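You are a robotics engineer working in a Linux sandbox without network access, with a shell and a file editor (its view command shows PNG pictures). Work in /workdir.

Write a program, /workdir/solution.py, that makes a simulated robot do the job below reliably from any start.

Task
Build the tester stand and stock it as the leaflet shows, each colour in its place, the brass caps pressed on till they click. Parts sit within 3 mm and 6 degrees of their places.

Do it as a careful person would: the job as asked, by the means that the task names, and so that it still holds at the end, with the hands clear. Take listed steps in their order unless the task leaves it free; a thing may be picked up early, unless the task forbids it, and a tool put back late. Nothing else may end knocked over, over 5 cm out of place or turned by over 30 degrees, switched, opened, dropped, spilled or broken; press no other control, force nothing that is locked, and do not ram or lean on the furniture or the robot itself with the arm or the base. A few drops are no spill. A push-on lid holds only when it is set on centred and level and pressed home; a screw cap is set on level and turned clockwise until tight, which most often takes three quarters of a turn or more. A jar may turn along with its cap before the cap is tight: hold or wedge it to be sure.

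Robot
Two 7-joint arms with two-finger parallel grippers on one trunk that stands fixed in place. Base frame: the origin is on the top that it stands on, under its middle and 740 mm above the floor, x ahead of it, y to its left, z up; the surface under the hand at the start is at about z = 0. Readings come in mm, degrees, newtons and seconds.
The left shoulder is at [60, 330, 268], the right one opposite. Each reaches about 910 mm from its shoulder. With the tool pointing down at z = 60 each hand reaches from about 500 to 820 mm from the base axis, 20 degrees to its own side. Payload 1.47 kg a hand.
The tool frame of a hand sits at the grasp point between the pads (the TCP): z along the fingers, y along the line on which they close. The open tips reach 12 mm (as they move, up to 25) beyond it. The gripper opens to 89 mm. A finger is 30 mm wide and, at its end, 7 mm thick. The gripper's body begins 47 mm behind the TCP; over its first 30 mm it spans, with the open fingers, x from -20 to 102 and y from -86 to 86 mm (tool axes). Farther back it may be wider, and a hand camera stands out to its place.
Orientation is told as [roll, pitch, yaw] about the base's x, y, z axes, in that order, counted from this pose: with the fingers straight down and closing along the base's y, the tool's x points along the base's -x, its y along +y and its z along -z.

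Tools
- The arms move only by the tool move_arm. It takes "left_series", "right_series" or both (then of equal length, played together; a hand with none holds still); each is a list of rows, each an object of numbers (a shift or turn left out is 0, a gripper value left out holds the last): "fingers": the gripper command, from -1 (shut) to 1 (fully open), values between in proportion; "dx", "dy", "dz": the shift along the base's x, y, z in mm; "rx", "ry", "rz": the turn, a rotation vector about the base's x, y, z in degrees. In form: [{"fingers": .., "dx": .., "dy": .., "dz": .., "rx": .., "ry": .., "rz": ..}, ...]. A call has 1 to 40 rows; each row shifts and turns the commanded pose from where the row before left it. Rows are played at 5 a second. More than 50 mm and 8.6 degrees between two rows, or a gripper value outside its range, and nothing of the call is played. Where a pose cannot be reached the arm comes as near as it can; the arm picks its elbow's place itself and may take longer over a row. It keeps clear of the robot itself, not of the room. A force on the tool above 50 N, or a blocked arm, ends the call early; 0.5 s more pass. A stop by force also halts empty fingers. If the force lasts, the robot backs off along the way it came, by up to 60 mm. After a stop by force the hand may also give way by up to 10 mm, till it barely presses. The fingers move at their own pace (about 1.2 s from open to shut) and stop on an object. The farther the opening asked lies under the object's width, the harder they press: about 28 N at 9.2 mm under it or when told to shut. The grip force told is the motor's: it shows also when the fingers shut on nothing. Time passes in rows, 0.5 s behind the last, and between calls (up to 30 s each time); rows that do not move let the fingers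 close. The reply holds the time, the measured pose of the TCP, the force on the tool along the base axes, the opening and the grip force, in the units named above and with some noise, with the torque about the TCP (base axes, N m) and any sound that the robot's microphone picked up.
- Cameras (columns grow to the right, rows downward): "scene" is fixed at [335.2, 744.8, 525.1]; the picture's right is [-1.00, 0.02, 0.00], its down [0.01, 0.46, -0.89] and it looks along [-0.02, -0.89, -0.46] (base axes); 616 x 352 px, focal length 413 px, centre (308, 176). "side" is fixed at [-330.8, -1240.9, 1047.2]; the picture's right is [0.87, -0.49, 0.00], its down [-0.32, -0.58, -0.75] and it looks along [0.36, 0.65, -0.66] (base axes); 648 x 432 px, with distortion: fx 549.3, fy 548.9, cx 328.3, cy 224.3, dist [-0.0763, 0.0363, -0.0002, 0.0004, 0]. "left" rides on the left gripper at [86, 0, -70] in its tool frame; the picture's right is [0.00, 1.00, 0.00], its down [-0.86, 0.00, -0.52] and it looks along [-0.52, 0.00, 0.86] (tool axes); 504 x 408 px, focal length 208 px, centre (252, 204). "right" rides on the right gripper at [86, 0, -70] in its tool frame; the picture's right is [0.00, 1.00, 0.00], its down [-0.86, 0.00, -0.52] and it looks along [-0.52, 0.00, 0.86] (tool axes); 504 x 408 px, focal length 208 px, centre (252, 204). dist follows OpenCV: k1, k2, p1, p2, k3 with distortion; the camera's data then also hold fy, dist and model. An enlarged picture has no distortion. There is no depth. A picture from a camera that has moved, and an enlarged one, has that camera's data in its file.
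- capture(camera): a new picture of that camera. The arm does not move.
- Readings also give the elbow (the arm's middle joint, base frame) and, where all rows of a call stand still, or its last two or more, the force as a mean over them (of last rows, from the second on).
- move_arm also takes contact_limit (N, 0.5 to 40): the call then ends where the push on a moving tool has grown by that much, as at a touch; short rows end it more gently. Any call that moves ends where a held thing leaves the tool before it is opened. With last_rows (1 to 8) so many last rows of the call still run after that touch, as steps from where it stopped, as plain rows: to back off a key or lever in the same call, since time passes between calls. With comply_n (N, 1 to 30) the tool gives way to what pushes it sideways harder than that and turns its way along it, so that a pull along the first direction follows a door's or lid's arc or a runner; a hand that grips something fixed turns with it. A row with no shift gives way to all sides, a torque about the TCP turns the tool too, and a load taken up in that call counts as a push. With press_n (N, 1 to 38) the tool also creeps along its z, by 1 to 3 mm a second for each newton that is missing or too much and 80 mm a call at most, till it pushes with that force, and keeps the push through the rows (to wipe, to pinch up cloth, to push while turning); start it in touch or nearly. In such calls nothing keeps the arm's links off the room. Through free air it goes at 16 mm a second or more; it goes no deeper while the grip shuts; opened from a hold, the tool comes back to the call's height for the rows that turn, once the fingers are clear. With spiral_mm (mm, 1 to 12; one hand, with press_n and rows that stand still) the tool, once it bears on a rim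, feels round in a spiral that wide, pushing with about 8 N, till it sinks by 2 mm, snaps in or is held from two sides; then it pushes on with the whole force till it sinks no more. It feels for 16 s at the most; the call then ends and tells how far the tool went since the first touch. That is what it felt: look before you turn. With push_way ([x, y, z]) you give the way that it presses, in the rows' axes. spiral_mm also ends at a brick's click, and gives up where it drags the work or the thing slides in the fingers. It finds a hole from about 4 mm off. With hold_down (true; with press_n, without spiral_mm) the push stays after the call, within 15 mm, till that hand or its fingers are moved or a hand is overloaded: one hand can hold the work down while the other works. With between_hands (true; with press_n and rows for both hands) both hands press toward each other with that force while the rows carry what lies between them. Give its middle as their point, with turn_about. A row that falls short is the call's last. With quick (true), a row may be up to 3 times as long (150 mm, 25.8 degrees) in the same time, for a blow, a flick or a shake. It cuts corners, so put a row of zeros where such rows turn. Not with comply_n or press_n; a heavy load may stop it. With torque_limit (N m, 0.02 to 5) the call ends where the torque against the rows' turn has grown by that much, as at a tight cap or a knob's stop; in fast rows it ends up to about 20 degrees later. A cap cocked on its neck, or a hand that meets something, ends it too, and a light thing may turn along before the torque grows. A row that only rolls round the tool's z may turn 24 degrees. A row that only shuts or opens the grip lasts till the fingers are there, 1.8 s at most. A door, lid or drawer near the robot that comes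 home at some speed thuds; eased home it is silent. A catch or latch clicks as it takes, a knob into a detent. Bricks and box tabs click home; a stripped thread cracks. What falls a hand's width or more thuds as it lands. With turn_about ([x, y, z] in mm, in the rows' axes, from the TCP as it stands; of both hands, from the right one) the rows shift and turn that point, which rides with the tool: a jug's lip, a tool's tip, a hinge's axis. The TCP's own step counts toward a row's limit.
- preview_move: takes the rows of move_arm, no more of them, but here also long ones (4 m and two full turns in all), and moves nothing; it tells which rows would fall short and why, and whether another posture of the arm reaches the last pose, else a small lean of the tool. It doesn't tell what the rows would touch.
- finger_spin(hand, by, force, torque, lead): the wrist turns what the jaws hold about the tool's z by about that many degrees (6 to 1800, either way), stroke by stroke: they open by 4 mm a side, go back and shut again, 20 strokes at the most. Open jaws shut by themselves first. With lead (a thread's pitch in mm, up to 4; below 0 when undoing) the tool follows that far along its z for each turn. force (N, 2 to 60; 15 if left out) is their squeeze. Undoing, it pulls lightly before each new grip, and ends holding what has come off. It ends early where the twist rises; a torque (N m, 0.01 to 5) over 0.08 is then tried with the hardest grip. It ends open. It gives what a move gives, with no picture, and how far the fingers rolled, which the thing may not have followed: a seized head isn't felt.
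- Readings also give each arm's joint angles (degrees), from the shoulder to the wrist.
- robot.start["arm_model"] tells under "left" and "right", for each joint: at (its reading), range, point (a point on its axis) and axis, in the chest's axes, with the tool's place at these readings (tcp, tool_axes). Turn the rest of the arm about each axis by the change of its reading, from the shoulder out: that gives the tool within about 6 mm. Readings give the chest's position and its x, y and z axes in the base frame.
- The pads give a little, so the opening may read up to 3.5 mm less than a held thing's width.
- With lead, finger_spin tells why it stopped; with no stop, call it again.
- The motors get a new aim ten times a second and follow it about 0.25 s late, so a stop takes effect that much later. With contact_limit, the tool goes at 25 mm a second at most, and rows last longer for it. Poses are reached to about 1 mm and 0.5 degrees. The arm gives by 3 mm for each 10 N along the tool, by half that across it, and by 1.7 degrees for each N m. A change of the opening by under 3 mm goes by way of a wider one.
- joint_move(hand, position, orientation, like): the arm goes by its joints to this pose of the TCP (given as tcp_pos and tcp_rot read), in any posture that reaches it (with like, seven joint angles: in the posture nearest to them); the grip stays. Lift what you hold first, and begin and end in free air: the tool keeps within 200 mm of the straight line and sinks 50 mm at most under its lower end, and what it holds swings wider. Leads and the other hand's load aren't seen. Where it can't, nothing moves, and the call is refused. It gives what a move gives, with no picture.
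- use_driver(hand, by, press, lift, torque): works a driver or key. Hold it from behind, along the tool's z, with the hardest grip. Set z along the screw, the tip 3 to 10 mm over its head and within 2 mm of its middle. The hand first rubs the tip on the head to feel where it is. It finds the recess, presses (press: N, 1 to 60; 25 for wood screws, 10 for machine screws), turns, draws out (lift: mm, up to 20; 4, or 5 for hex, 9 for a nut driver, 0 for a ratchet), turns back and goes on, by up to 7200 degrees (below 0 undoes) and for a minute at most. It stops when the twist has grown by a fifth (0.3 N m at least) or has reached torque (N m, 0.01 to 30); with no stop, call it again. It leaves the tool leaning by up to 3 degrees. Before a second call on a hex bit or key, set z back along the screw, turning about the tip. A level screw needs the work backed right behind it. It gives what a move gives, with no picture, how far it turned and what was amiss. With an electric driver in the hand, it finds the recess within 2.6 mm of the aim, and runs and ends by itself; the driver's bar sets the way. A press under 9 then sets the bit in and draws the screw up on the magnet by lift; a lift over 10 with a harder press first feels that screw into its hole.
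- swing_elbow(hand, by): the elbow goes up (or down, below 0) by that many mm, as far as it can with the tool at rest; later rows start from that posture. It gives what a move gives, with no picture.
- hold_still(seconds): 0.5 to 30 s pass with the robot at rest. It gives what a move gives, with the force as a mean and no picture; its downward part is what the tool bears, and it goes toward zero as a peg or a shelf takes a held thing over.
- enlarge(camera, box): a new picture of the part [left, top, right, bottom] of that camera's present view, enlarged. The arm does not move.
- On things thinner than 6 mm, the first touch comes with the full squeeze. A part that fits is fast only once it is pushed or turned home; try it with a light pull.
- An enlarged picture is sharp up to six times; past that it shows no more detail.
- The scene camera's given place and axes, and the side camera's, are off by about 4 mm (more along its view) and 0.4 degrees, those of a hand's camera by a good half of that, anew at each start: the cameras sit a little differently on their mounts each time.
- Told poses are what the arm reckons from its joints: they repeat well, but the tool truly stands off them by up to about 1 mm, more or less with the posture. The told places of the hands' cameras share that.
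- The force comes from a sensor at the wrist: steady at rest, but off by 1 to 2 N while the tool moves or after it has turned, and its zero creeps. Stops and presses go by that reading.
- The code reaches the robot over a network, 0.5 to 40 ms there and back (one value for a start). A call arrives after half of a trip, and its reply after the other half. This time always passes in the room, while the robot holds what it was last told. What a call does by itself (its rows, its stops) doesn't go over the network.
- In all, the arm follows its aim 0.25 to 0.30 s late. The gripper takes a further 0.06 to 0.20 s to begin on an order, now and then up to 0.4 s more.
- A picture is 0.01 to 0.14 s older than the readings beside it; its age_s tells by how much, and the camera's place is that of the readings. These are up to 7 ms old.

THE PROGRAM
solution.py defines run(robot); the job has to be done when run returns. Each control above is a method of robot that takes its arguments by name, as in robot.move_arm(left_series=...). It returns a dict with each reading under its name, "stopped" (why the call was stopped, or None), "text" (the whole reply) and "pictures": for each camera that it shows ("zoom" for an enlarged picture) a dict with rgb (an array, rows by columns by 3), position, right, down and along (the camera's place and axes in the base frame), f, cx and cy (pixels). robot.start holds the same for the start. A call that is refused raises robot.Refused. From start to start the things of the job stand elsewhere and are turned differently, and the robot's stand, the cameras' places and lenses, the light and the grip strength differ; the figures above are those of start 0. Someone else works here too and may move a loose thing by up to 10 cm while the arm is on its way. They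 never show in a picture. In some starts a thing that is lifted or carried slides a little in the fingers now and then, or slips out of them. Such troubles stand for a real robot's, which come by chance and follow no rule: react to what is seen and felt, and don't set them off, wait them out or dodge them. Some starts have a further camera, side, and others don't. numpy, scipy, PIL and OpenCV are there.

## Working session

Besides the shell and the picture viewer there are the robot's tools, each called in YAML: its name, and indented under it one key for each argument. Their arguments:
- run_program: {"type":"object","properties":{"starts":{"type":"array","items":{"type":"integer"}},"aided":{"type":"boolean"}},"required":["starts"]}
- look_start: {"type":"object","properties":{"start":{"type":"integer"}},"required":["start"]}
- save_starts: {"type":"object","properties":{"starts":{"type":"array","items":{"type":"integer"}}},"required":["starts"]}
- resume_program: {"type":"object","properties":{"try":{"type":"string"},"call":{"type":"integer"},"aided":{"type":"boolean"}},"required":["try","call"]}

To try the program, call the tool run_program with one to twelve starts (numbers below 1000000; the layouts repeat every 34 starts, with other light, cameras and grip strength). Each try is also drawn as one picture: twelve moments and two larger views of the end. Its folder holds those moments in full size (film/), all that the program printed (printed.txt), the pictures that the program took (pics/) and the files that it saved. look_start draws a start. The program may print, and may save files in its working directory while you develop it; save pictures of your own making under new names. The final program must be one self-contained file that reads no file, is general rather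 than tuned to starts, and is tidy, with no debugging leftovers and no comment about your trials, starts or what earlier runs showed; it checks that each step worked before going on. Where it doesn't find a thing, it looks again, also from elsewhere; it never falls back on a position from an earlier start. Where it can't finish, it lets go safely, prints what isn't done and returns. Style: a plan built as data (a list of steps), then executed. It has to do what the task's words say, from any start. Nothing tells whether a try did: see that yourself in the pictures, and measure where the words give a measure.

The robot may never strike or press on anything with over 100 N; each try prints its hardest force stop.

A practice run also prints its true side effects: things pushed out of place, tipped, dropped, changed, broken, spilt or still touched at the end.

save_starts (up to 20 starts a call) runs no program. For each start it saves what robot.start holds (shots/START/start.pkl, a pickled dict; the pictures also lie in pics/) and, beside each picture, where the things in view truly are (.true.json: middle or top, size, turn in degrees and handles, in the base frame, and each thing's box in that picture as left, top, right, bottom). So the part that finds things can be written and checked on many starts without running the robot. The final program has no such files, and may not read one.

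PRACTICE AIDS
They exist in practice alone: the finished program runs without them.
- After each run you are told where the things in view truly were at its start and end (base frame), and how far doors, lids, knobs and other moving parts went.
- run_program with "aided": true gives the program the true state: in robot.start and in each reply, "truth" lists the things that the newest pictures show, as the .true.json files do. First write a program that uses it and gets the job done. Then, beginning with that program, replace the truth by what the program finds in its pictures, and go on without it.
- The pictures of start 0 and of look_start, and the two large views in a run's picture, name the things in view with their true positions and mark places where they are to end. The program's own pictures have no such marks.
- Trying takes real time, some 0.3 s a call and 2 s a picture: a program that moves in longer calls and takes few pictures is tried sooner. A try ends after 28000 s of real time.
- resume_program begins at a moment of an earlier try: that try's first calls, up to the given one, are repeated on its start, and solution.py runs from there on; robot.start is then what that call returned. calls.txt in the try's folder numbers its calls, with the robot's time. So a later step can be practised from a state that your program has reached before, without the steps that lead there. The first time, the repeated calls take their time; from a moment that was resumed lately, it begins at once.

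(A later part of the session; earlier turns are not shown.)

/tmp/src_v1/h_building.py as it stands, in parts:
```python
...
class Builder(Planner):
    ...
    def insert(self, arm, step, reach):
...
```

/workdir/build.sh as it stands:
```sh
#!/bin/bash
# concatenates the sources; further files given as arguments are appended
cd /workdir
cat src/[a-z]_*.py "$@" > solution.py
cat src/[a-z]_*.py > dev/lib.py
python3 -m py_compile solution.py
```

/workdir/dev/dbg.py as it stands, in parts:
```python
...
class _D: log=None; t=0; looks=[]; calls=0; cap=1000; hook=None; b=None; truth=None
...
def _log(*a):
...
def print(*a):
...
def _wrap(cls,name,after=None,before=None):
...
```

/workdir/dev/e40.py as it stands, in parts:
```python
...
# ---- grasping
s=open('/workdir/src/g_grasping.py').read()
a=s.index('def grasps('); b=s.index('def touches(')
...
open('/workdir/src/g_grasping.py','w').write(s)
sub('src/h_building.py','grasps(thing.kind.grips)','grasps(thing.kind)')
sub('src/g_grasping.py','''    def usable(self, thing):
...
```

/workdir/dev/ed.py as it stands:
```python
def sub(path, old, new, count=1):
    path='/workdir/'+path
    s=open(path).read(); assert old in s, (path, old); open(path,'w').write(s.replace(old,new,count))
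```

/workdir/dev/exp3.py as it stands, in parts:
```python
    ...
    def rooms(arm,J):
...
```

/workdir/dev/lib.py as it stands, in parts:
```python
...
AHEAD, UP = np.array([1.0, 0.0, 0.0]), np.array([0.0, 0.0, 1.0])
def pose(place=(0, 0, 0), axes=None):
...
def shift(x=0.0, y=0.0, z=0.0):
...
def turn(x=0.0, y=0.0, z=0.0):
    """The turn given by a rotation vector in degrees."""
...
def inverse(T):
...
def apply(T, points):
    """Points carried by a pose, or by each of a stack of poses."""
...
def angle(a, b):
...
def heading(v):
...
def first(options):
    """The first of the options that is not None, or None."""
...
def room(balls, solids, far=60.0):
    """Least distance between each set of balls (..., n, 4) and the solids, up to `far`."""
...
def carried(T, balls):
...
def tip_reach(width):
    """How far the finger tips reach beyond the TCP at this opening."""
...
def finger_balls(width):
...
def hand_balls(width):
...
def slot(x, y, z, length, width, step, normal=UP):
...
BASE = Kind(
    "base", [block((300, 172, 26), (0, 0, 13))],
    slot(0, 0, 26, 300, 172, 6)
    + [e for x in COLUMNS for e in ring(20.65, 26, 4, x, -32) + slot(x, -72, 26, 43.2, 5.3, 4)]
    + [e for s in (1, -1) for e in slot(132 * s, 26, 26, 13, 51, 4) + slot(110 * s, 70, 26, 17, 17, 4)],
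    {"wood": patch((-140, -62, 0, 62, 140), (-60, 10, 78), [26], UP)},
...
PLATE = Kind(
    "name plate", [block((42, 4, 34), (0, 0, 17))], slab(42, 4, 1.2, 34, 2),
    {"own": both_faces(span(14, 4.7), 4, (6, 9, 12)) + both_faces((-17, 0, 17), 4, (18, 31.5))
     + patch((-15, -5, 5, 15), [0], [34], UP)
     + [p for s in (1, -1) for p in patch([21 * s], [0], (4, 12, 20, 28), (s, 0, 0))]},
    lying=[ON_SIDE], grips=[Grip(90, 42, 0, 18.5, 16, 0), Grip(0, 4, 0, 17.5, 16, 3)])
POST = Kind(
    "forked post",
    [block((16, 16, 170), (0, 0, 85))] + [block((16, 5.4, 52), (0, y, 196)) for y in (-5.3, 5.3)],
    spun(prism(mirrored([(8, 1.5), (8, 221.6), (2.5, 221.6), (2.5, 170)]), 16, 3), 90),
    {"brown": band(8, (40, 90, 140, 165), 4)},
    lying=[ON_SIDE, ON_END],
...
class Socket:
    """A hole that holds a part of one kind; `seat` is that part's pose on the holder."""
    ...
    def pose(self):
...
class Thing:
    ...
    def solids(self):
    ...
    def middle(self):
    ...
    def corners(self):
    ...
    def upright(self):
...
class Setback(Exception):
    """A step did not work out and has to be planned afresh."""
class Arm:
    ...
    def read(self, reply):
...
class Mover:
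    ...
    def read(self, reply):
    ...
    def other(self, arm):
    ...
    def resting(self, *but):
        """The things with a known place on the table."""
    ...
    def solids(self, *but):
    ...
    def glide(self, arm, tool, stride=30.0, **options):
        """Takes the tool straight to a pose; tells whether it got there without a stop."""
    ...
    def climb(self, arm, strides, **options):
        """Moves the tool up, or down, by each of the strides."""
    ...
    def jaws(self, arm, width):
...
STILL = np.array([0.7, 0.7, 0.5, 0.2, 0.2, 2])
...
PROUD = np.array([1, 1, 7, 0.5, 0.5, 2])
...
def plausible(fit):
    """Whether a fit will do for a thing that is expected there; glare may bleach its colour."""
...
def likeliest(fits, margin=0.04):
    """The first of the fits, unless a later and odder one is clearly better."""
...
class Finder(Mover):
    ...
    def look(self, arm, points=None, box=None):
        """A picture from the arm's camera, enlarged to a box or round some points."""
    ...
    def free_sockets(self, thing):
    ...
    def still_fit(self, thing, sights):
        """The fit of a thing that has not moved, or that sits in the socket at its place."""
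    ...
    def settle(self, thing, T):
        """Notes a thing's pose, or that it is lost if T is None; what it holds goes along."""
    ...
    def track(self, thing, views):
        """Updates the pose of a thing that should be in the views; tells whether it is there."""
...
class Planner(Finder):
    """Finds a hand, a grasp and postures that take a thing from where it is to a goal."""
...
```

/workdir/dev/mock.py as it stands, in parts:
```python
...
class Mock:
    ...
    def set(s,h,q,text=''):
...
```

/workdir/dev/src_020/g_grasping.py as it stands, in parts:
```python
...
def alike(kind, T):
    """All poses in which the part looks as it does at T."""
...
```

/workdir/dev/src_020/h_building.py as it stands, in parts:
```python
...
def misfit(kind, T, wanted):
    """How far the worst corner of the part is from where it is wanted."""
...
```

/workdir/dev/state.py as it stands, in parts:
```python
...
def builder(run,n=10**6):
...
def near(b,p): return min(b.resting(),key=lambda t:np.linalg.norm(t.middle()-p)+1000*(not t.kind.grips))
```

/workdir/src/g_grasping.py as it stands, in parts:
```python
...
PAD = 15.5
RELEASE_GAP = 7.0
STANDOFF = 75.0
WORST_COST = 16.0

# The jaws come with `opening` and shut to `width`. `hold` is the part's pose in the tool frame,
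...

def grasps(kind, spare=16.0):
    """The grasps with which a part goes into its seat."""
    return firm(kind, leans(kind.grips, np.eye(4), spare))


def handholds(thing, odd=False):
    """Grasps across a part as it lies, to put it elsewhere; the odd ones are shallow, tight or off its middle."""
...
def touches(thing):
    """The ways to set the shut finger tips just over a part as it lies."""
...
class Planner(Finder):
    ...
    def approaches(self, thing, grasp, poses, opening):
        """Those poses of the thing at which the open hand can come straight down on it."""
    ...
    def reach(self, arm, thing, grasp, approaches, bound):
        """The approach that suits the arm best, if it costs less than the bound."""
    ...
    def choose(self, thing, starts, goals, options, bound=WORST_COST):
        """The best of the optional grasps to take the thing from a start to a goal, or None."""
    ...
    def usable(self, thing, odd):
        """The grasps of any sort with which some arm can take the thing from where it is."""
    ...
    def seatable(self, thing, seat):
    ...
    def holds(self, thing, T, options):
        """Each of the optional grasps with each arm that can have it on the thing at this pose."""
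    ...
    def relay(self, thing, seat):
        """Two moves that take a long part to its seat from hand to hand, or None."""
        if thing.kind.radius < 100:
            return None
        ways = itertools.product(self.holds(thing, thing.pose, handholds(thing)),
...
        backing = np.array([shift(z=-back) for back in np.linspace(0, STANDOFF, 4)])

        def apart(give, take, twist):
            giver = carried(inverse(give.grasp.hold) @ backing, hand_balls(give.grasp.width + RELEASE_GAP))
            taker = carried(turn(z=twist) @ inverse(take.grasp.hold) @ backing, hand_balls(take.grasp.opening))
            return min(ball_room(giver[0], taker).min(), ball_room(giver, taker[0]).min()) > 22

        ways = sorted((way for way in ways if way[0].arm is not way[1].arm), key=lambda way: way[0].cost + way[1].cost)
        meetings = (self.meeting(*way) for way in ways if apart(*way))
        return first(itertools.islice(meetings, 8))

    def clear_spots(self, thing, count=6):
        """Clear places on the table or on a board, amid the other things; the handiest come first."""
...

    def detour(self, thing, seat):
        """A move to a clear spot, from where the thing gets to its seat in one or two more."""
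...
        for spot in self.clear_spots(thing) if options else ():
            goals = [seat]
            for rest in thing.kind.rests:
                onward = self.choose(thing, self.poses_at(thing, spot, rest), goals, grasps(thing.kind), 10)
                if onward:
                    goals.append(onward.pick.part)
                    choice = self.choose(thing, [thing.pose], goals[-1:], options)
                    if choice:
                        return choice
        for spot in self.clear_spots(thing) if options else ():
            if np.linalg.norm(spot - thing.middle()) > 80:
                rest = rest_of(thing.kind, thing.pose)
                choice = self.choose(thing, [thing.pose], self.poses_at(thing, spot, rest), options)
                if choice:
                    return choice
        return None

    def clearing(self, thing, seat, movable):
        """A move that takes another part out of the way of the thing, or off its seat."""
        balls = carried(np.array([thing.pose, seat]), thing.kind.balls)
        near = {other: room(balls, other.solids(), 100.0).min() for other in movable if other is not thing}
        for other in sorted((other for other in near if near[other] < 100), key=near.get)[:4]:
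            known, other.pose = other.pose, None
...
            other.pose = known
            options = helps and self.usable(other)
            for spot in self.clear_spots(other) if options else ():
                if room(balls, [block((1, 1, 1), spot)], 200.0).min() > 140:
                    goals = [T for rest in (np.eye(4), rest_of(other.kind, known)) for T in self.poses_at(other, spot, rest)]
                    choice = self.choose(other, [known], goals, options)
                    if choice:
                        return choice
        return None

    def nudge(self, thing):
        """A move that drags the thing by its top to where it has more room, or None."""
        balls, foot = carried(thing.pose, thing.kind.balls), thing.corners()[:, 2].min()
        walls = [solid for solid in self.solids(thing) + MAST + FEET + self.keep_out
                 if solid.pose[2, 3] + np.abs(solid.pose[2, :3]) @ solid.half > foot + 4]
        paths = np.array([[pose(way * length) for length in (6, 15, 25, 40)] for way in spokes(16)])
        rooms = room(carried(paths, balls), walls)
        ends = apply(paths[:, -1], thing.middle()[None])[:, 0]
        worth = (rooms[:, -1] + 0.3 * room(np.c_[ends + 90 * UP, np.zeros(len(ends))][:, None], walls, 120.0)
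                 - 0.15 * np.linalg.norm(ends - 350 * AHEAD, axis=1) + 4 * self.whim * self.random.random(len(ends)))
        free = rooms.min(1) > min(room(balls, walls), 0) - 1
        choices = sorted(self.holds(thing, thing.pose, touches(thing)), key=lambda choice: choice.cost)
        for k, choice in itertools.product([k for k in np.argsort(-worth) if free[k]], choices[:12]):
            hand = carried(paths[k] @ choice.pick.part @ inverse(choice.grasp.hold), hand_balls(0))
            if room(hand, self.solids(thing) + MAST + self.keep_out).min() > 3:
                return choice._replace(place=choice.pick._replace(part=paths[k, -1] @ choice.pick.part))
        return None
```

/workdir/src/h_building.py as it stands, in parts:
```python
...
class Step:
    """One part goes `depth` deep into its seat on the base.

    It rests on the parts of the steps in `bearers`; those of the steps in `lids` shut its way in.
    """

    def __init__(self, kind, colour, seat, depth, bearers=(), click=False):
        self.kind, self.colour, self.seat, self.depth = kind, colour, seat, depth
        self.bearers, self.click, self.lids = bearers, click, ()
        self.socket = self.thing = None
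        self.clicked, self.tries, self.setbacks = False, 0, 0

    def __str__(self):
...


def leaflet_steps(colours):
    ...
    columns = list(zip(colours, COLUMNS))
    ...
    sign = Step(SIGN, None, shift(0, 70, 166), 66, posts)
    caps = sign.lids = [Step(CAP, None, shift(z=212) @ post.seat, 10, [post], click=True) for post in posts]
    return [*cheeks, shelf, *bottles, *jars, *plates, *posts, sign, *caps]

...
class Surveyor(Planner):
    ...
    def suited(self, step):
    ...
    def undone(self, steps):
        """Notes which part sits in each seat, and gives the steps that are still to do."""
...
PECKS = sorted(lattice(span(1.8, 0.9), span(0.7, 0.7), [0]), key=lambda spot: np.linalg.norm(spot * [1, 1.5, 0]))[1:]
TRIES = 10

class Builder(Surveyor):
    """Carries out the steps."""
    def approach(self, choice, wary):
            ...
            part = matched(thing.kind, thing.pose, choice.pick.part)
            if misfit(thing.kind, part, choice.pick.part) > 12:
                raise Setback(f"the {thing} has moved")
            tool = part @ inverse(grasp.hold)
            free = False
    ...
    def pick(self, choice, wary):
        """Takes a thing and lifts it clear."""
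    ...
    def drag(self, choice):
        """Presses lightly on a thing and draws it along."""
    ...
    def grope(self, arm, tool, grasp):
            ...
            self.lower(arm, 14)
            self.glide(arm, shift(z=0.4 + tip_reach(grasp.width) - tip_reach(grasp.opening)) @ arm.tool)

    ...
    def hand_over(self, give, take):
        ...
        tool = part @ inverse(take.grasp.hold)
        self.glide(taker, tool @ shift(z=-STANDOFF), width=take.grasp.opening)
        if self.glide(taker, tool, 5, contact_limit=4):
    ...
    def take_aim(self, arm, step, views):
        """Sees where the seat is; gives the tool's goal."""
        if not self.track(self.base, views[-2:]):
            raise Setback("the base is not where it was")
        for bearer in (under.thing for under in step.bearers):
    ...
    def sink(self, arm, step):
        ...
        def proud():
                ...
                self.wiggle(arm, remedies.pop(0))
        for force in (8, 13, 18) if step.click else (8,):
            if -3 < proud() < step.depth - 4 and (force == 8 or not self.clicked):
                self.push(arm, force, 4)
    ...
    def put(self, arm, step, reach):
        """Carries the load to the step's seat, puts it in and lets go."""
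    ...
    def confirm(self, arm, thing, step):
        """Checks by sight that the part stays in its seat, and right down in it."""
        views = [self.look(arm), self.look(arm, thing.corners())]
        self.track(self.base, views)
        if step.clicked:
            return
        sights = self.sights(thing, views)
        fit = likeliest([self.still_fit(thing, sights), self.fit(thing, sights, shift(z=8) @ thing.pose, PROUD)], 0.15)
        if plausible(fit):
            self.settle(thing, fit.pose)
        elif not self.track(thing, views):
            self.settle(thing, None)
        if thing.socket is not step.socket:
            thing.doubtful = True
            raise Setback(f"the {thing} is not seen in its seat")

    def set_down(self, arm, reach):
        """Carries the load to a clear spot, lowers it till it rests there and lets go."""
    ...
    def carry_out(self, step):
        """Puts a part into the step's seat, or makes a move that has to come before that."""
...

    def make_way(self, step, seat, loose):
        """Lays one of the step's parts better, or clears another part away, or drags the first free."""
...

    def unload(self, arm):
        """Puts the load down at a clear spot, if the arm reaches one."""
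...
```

```bash
cd /workdir && cat > dev/e41.py <<'E'
from ed import sub
G='src/g_grasping.py'; H='src/h_building.py'
sub(G,'''    def detour(self, thing, seat):
        """A move to a clear spot, from where the thing gets to its seat in one or two more."""
        options = self.choose(thing, [seat], [seat], grasps(thing.kind)) and self.usable(thing)
        for spot in self.clear_spots(thing) if options else ():
''','''    def prop(self, thing, options):
        """A move that stands a fallen plate in any free slot, as deep as the fingers allow; and that slot."""
        for socket in self.free_sockets(thing) if thing.kind is PLATE and not thing.socket else ():
            lift = PROP_LIFT * (socket.holder.kind is BASE)
            choice = self.choose(thing, [thing.pose], [shift(z=lift) @ socket.pose()], options)
            if choice:
                return choice, socket
        return None

    def detour(self, thing, seat, options):
        """A move to a clear spot, from where the thing gets to its seat in one or two more."""
        spots = self.clear_spots(thing)
        for spot in spots:
''')
sub(G,'''        for spot in self.clear_spots(thing) if options else ():
            if np.linalg.norm''','''        for spot in spots:
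            if np.linalg.norm''')
sub(G,'STANDOFF = 75.0\n','STANDOFF = 75.0\nPROP_DEPTH = PROP_LIFT = 8.0\n')
sub(G,'''            helps = self.usable(thing) and self.choose(thing, [seat], [seat], grasps(thing.kind))
            other.pose = known
            options = helps and self.usable(other)
''','''            helps = self.seatable(thing, seat) and self.usable(thing, False)
            other.pose = known
            options = helps and (self.usable(other, False) or self.usable(other, True))
''')
sub(G,'''        worth = (rooms[:, -1] + 0.3 * room(np.c_[ends + 90 * UP, np.zeros(len(ends))][:, None], walls, 120.0)
                 - 0.15 * np.linalg.norm(ends - 350 * AHEAD, axis=1) + 4 * self.whim * self.random.random(len(ends)))
        free = rooms.min(1) > min(room(balls, walls), 0) - 1
        choices = sorted(self.holds(thing, thing.pose, touches(thing)), key=lambda choice: choice.cost)
        for k, choice in itertools.product([k for k in np.argsort(-worth) if free[k]], choices[:12]):
''','''        rubbing = np.maximum(min(room(balls, walls), 0) - rooms.min(1), 0)
        worth = (rooms[:, -1] + 0.3 * room(np.c_[ends + 90 * UP, np.zeros(len(ends))][:, None], walls, 120.0)
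                 - 0.15 * np.linalg.norm(ends - 350 * AHEAD, axis=1) - 10 * rubbing
                 + 4 * self.whim * self.random.random(len(ends)))
        choices = sorted(self.holds(thing, thing.pose, touches(thing)), key=lambda choice: choice.cost)
        for k, choice in itertools.product(np.argsort(-worth), choices[:12]):
''')
sub(H,'''    It rests on the parts of the steps in `bearers`; those of the steps in `lids` shut its way in.
    """

    def __init__(self, kind, colour, seat, depth, bearers=(), click=False):
        self.kind, self.colour, self.seat, self.depth = kind, colour, seat, depth
        self.bearers, self.click, self.lids = bearers, click, ()
''','''    It rests on the parts of the steps in `bearers`; those of the steps in `lids` shut its way in.
    It is pressed home with the first of `forces`; with the others in turn, if it has to click.
    """

    def __init__(self, kind, colour, seat, depth, bearers=(), forces=(8,), click=False):
        self.kind, self.colour, self.seat, self.depth = kind, colour, seat, depth
        self.bearers, self.forces, self.click, self.lids = bearers, forces, click, ()
''')
sub(H,'10, [post], click=True)','10, [post], (8, 13, 18), True)')
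sub(H,'''        for force in (8, 13, 18) if step.click else (8,):
            if -3 < proud() < step.depth - 4 and (force == 8 or not self.clicked):''','''        for k, force in enumerate(step.forces):
            if -3 < proud() < step.depth - 4 and not (k and self.clicked):''')
sub(H,'TRIES = 10','TRIES = 14')
sub(H,'''            if misfit(thing.kind, part, choice.pick.part) > 12:
                raise''','''            if misfit(thing.kind, part, choice.pick.part) > 12:
                thing.doubtful = not thing.upright()
                raise''')
sub(H,'''            self.glide(arm, shift(z=0.4 + tip_reach(grasp.width) - tip_reach(grasp.opening)) @ arm.tool)''',
'''            self.glide(arm, shift(z=(tip_reach(grasp.opening) - tip_reach(grasp.width)) * tool[2, 2]) @ arm.tool)''')
sub(H,'''        if not self.track(self.base, views[-2:]):
            raise Setback("the base is not where it was")''','''        if not self.track(step.socket.holder, views[-2:]):
            raise Setback(f"the {step.socket.holder} is not where it was")''')
sub(H,'''        """Checks by sight that the part stays in its seat, and right down in it."""
        views = [self.look(arm), self.look(arm, thing.corners())]
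        self.track(self.base, views)
        if step.clicked:
            return
        sights = self.sights(thing, views)
        fit = likeliest([self.still_fit(thing, sights), self.fit(thing, sights, shift(z=8) @ thing.pose, PROUD)], 0.15)
        if plausible(fit):
            self.settle(thing, fit.pose)
        elif not self.track(thing, views):
            self.settle(thing, None)
        if thing.socket is not step.socket:
            thing.doubtful = True
''','''        """Checks by sight that the part stays in its seat, right down in it and the right way round."""
        views = [self.look(arm), self.look(arm, thing.corners())]
        self.track(step.socket.holder, views)
        if step.clicked:
            return
        sights = self.sights(thing, views)
        fit = likeliest([self.still_fit(thing, sights), self.fit(thing, sights, shift(z=8) @ thing.pose, PROUD)], 0.15)
        turned = max((self.fit(thing, sights, fit.pose @ way, STILL) for way in (thing.kind.flip, turn(z=90))), key=sharpness)
        fit = likeliest([fit, turned], 0.06)
        if plausible(fit):
            self.settle(thing, fit.pose)
        elif not self.track(thing, views):
            self.settle(thing, None)
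        if thing.socket is not step.socket:
            thing.doubtful = fit is not turned or not plausible(fit)
''')
s=open('/workdir/'+H).read()
a=s.index('    def make_way('); b=s.index('    def unload(')
s=s[:a]+'''    def prop_up(self, choice, socket, wary):
        """Sets a part loosely into a socket, where it can be taken from above."""
        thing, holder = choice.thing, socket.holder
        step = Step(thing.kind, thing.colour, inverse(holder.pose) @ choice.place.part, PROP_DEPTH, forces=())
        step.socket = Socket(thing.kind, holder, step.seat)
        self.pick(choice, wary)
        self.put(choice.arm, step, choice.place)
        self.settle(thing, socket.pose())
        step.socket = socket
        self.confirm(choice.arm, thing, step)

    def make_way(self, step, seat, loose):
        """Stands or lays one of the step's parts better, or clears another part away, or drags the first free."""
        wary, choice = not step.setbacks, None
        for odd, thing in itertools.product((False, True), loose):
            options = not choice and self.seatable(thing, seat) and self.usable(thing, odd)
            if options:
                propping = self.prop(thing, options)
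                if propping:
                    return self.prop_up(*propping, wary)
                choice = self.detour(thing, seat, options)
        movable = [thing for thing in self.movable if thing.pose is not None]
        choice = choice or first(self.clearing(thing, seat, movable) for thing in loose)
        if choice:
            self.pick(choice, wary)
            return self.set_down(choice.arm, choice.place)
        nudge = first(self.nudge(thing) for thing in loose if not thing.socket and self.seatable(thing, seat))
        if nudge:
            return self.drag(nudge)
        for thing in loose:
            thing.doubtful = True
        raise Setback("there is no way to take the part")

'''+s[b:]
open('/workdir/'+H,'w').write(s)
E
cd dev && python3 e41.py && cd .. && ./build.sh && cat > dev/t26.py <<'E'
from state import *
import time
def lean(T): return round(angle(T[:3,2],-UP))
def plan(b,steps,k,th):
    b.undone(steps); st=steps[k]; t=time.time(); out=[]
    def desc(tag,ch): out.append('%s %s c%.1f w%g %s lean %d->%d to %s'%(tag,ch.thing,ch.cost,ch.grasp.width,ch.arm.hand,lean(ch.pick.part@inverse(ch.grasp.hold)),lean(ch.place.part@inverse(ch.grasp.hold)),apply(ch.place.part,ch.thing.kind.middle).round())+' tilt %d'%angle(ch.place.part[:3,2],UP)); b.last=ch
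    b.pick=lambda ch,wary=0: desc('pick',ch); b.drag=lambda ch: desc('drag',ch); b.prop_up=lambda ch,s,w: desc('prop '+str(s.holder),ch)
    b.put=b.confirm=b.set_down=b.hand_over=b.examine=lambda *a:None
    b.suited=lambda s:[th] if s is st else Builder.suited(b,s)
    try: b.carry_out(st)
    except Setback as e: out.append(str(e)); b.last=None
    del b.suited
    return ' '.join(out)+' (%.0fs)'%(time.time()-t)
if __name__=='__main__':
  for run,p,k,n in (('032_start69',(417,-398,9),13,9999),('032_start71',(215,-290,12),1,9999),('032_start75',(331,-100,52),17,9999),('032_start80',(441,-62,3),13,449),('032_start73',(333,-233,121),16,626)):
    R,b,steps=builder(run,n); th=near(b,np.array(p))
    if th.kind is POST: b.settle(th,th.pose@POST.flip)
    print(run,th,plan(b,steps,k,th))
E
cd dev && python3 t26.py
```

```text
032_start69 green name plate pick green name plate c2.1 w42 right lean 17->8 to [ 460. -290.    2.] tilt 89 (9s)
032_start71 cheek pick cheek c3.9 w50 right lean 18->22 to [ 560. -462.    6.] tilt 89 (5s)
032_start75 header sign pick header sign c2.9 w4 right lean 0->0 to [ 460. -226.   26.] tilt 0 (5s)
032_start80 green name plate pick green name plate c5.1 w42 left lean 30->60 to [360.  91.  17.] tilt 0 (1s)
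032_start73 forked post pick forked post c5.6 w16 right lean 30->64 to [476. -41. 398.] tilt 87 (3s)
```

```bash
cd /workdir && python3 - <<'E'
import sys; sys.path.insert(0,'dev')
from ed import sub
G='src/g_grasping.py'
sub(G,'''        ways = itertools.product(self.holds(thing, thing.pose, handholds(thing)),
                                 self.holds(thing, seat, grasps(thing.kind)), thing.kind.turns)
''','''        gives = first(list(self.holds(thing, thing.pose, handholds(thing, odd))) for odd in (False, True))
        ways = itertools.product(gives or (), self.holds(thing, seat, grasps(thing.kind, RELEASE_GAP)), thing.kind.turns)
''')
sub(G,'''taker = carried(turn(z=twist) @ inverse(take.grasp.hold) @ backing, hand_balls(take.grasp.opening))''','''taker = carried(turn(z=twist) @ inverse(take.grasp.hold) @ backing, hand_balls(take.grasp.width + SPARE))''')
sub(G,'def grasps(kind, spare=16.0):','def grasps(kind, spare=SPARE):')
sub(G,'RELEASE_GAP = 7.0\n','SPARE, RELEASE_GAP = 16.0, 7.0\n')
sub('src/h_building.py','width=take.grasp.opening)','width=take.grasp.width + SPARE)')
E
./build.sh; cd dev; python3 - <<'E'
from t26 import *
R,b,steps=builder('032_start80',449); th=near(b,np.array((441,-62,3))); b.undone(steps)
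print(th.pose[:3,:3].round(2), b.rack.pose[:3,3],heading(b.rack.pose[:3,0]))
us=b.usable(th,False)
for so in b.free_sockets(th):
    G=alike(PLATE,shift(z=8*(so.holder.kind is BASE))@so.pose())
    for g in us:
        a=b.approaches(th,g,G,g.width+7); p=b.approaches(th,g,alike(PLATE,th.pose),g.opening)
        if a: print(so.holder,so.pose()[:3,3],g.width,round(g.cost,1),lean(p[0][1]@inverse(g.hold)),lean(a[0][1]@inverse(g.hold)),[(bool(b.reach(arm,th,g,p,16)),bool(b.reach(arm,th,g,a,16))) for arm in b.arms.values()])
so=b.free_sockets(th)[0]
for g in us:
    T=so.pose()@inverse(g.hold)
    if g.width==42 and T[2,2]<-0.2:
        B_=carried(T,hand_balls(49)); print(lean(T),[ (str(t),round(float(room(B_,t.solids())),1)) for t in b.resting(th) if room(B_,t.solids())<5], round(float(room(carried(T,finger_balls(42)),b.rack.solids())),1))
E
```

```text
[[ 0.6  0.   0.8]
 [ 0.8 -0.  -0.6]
 [ 0.   1.  -0. ]] [ 345.4 -324.2   -0.6] 0.13113354178923142
rack [ 225.2 -236.4    8.3] 42.0 2.9 22 68 [(True, False), (True, False)]
rack [ 225.2 -236.4    8.3] 42.0 3.3 30 60 [(True, False), (True, False)]
rack [ 335.2 -236.2    8.3] 42.0 3.3 30 60 [(True, False), (True, False)]
rack [ 390.2 -236.1    8.4] 42.0 3.3 30 60 [(True, False), (True, False)]
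75 [('rack', 1.3)] 0.1
68 [('rack', 4.0)] 3.3
60 [('rack', 4.7)] 4.3
75 [('rack', 1.3)] 0.1
68 [('rack', 4.0)] 3.3
60 [('rack', 4.7)] 4.3
```

```bash
cd /workdir && cat > dev/plates.py <<'E'


# ---- development: plates only, each dropped once as it is lifted
_D.cap=620; _D.dropped=set()
_build=Builder.build
Builder.build=lambda m,steps:_build(m,[s for s in steps if s.kind is PLATE][:3])
_prop=Planner.prop
Planner.prop=lambda m,th,o:None if th.colour=='pink' else _prop(m,th,o)
def _after_clasp(m,r,c,ch,*a,**k):
    if r and ch.thing not in _D.dropped:
        _D.dropped.add(ch.thing)
        m.climb(ch.arm,[np.random.default_rng(int(abs(ch.thing.middle()[:2]@[1000,1]))).uniform(25,110)/5]*5)
        _log('DROP',ch.thing,ch.thing.middle().round()); m.jaws(ch.arm,ch.arm.width+9); m.jaws(ch.arm,0)
_wrap(Builder,'clasp',_after_clasp)
E
cat >> dev/dbg.py <<'E'
_wrap(Builder,'prop_up',None,lambda m,ch,so,w:_log('PROP',ch.thing,so.holder))
E
./build.sh dev/dbg.py dev/plates.py; cd dev; python3 t26.py; timeout 280 python3 mock.py 3:1 | tail -5
```

```text
032_start69 green name plate pick green name plate c2.1 w42 right lean 17->8 to [ 460. -290.    2.] tilt 89 (10s)
032_start71 cheek pick cheek c3.9 w50 right lean 18->22 to [ 560. -462.    6.] tilt 89 (5s)
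032_start75 header sign pick header sign c2.9 w4 right lean 0->0 to [ 460. -226.   26.] tilt 0 (10s)
032_start80 green name plate pick green name plate c5.1 w42 left lean 30->60 to [360.  91.  17.] tilt 0 (1s)
032_start73 forked post pick forked post c5.6 w16 right lean 30->64 to [476. -41. 398.] tilt 87 (3s)
3:1 620 calls 38s 26 moves ['purple cream jar at -93 mm: no free way for the right arm', 'purple cream jar at -93 mm: no free way for the right arm', 'green cream jar at +31 mm: the green cream jar slipped out of the fingers', 'pink name plate at -31 mm: the pink name plate slipped out of the fingers', 'The stand is built and stocked.']
```

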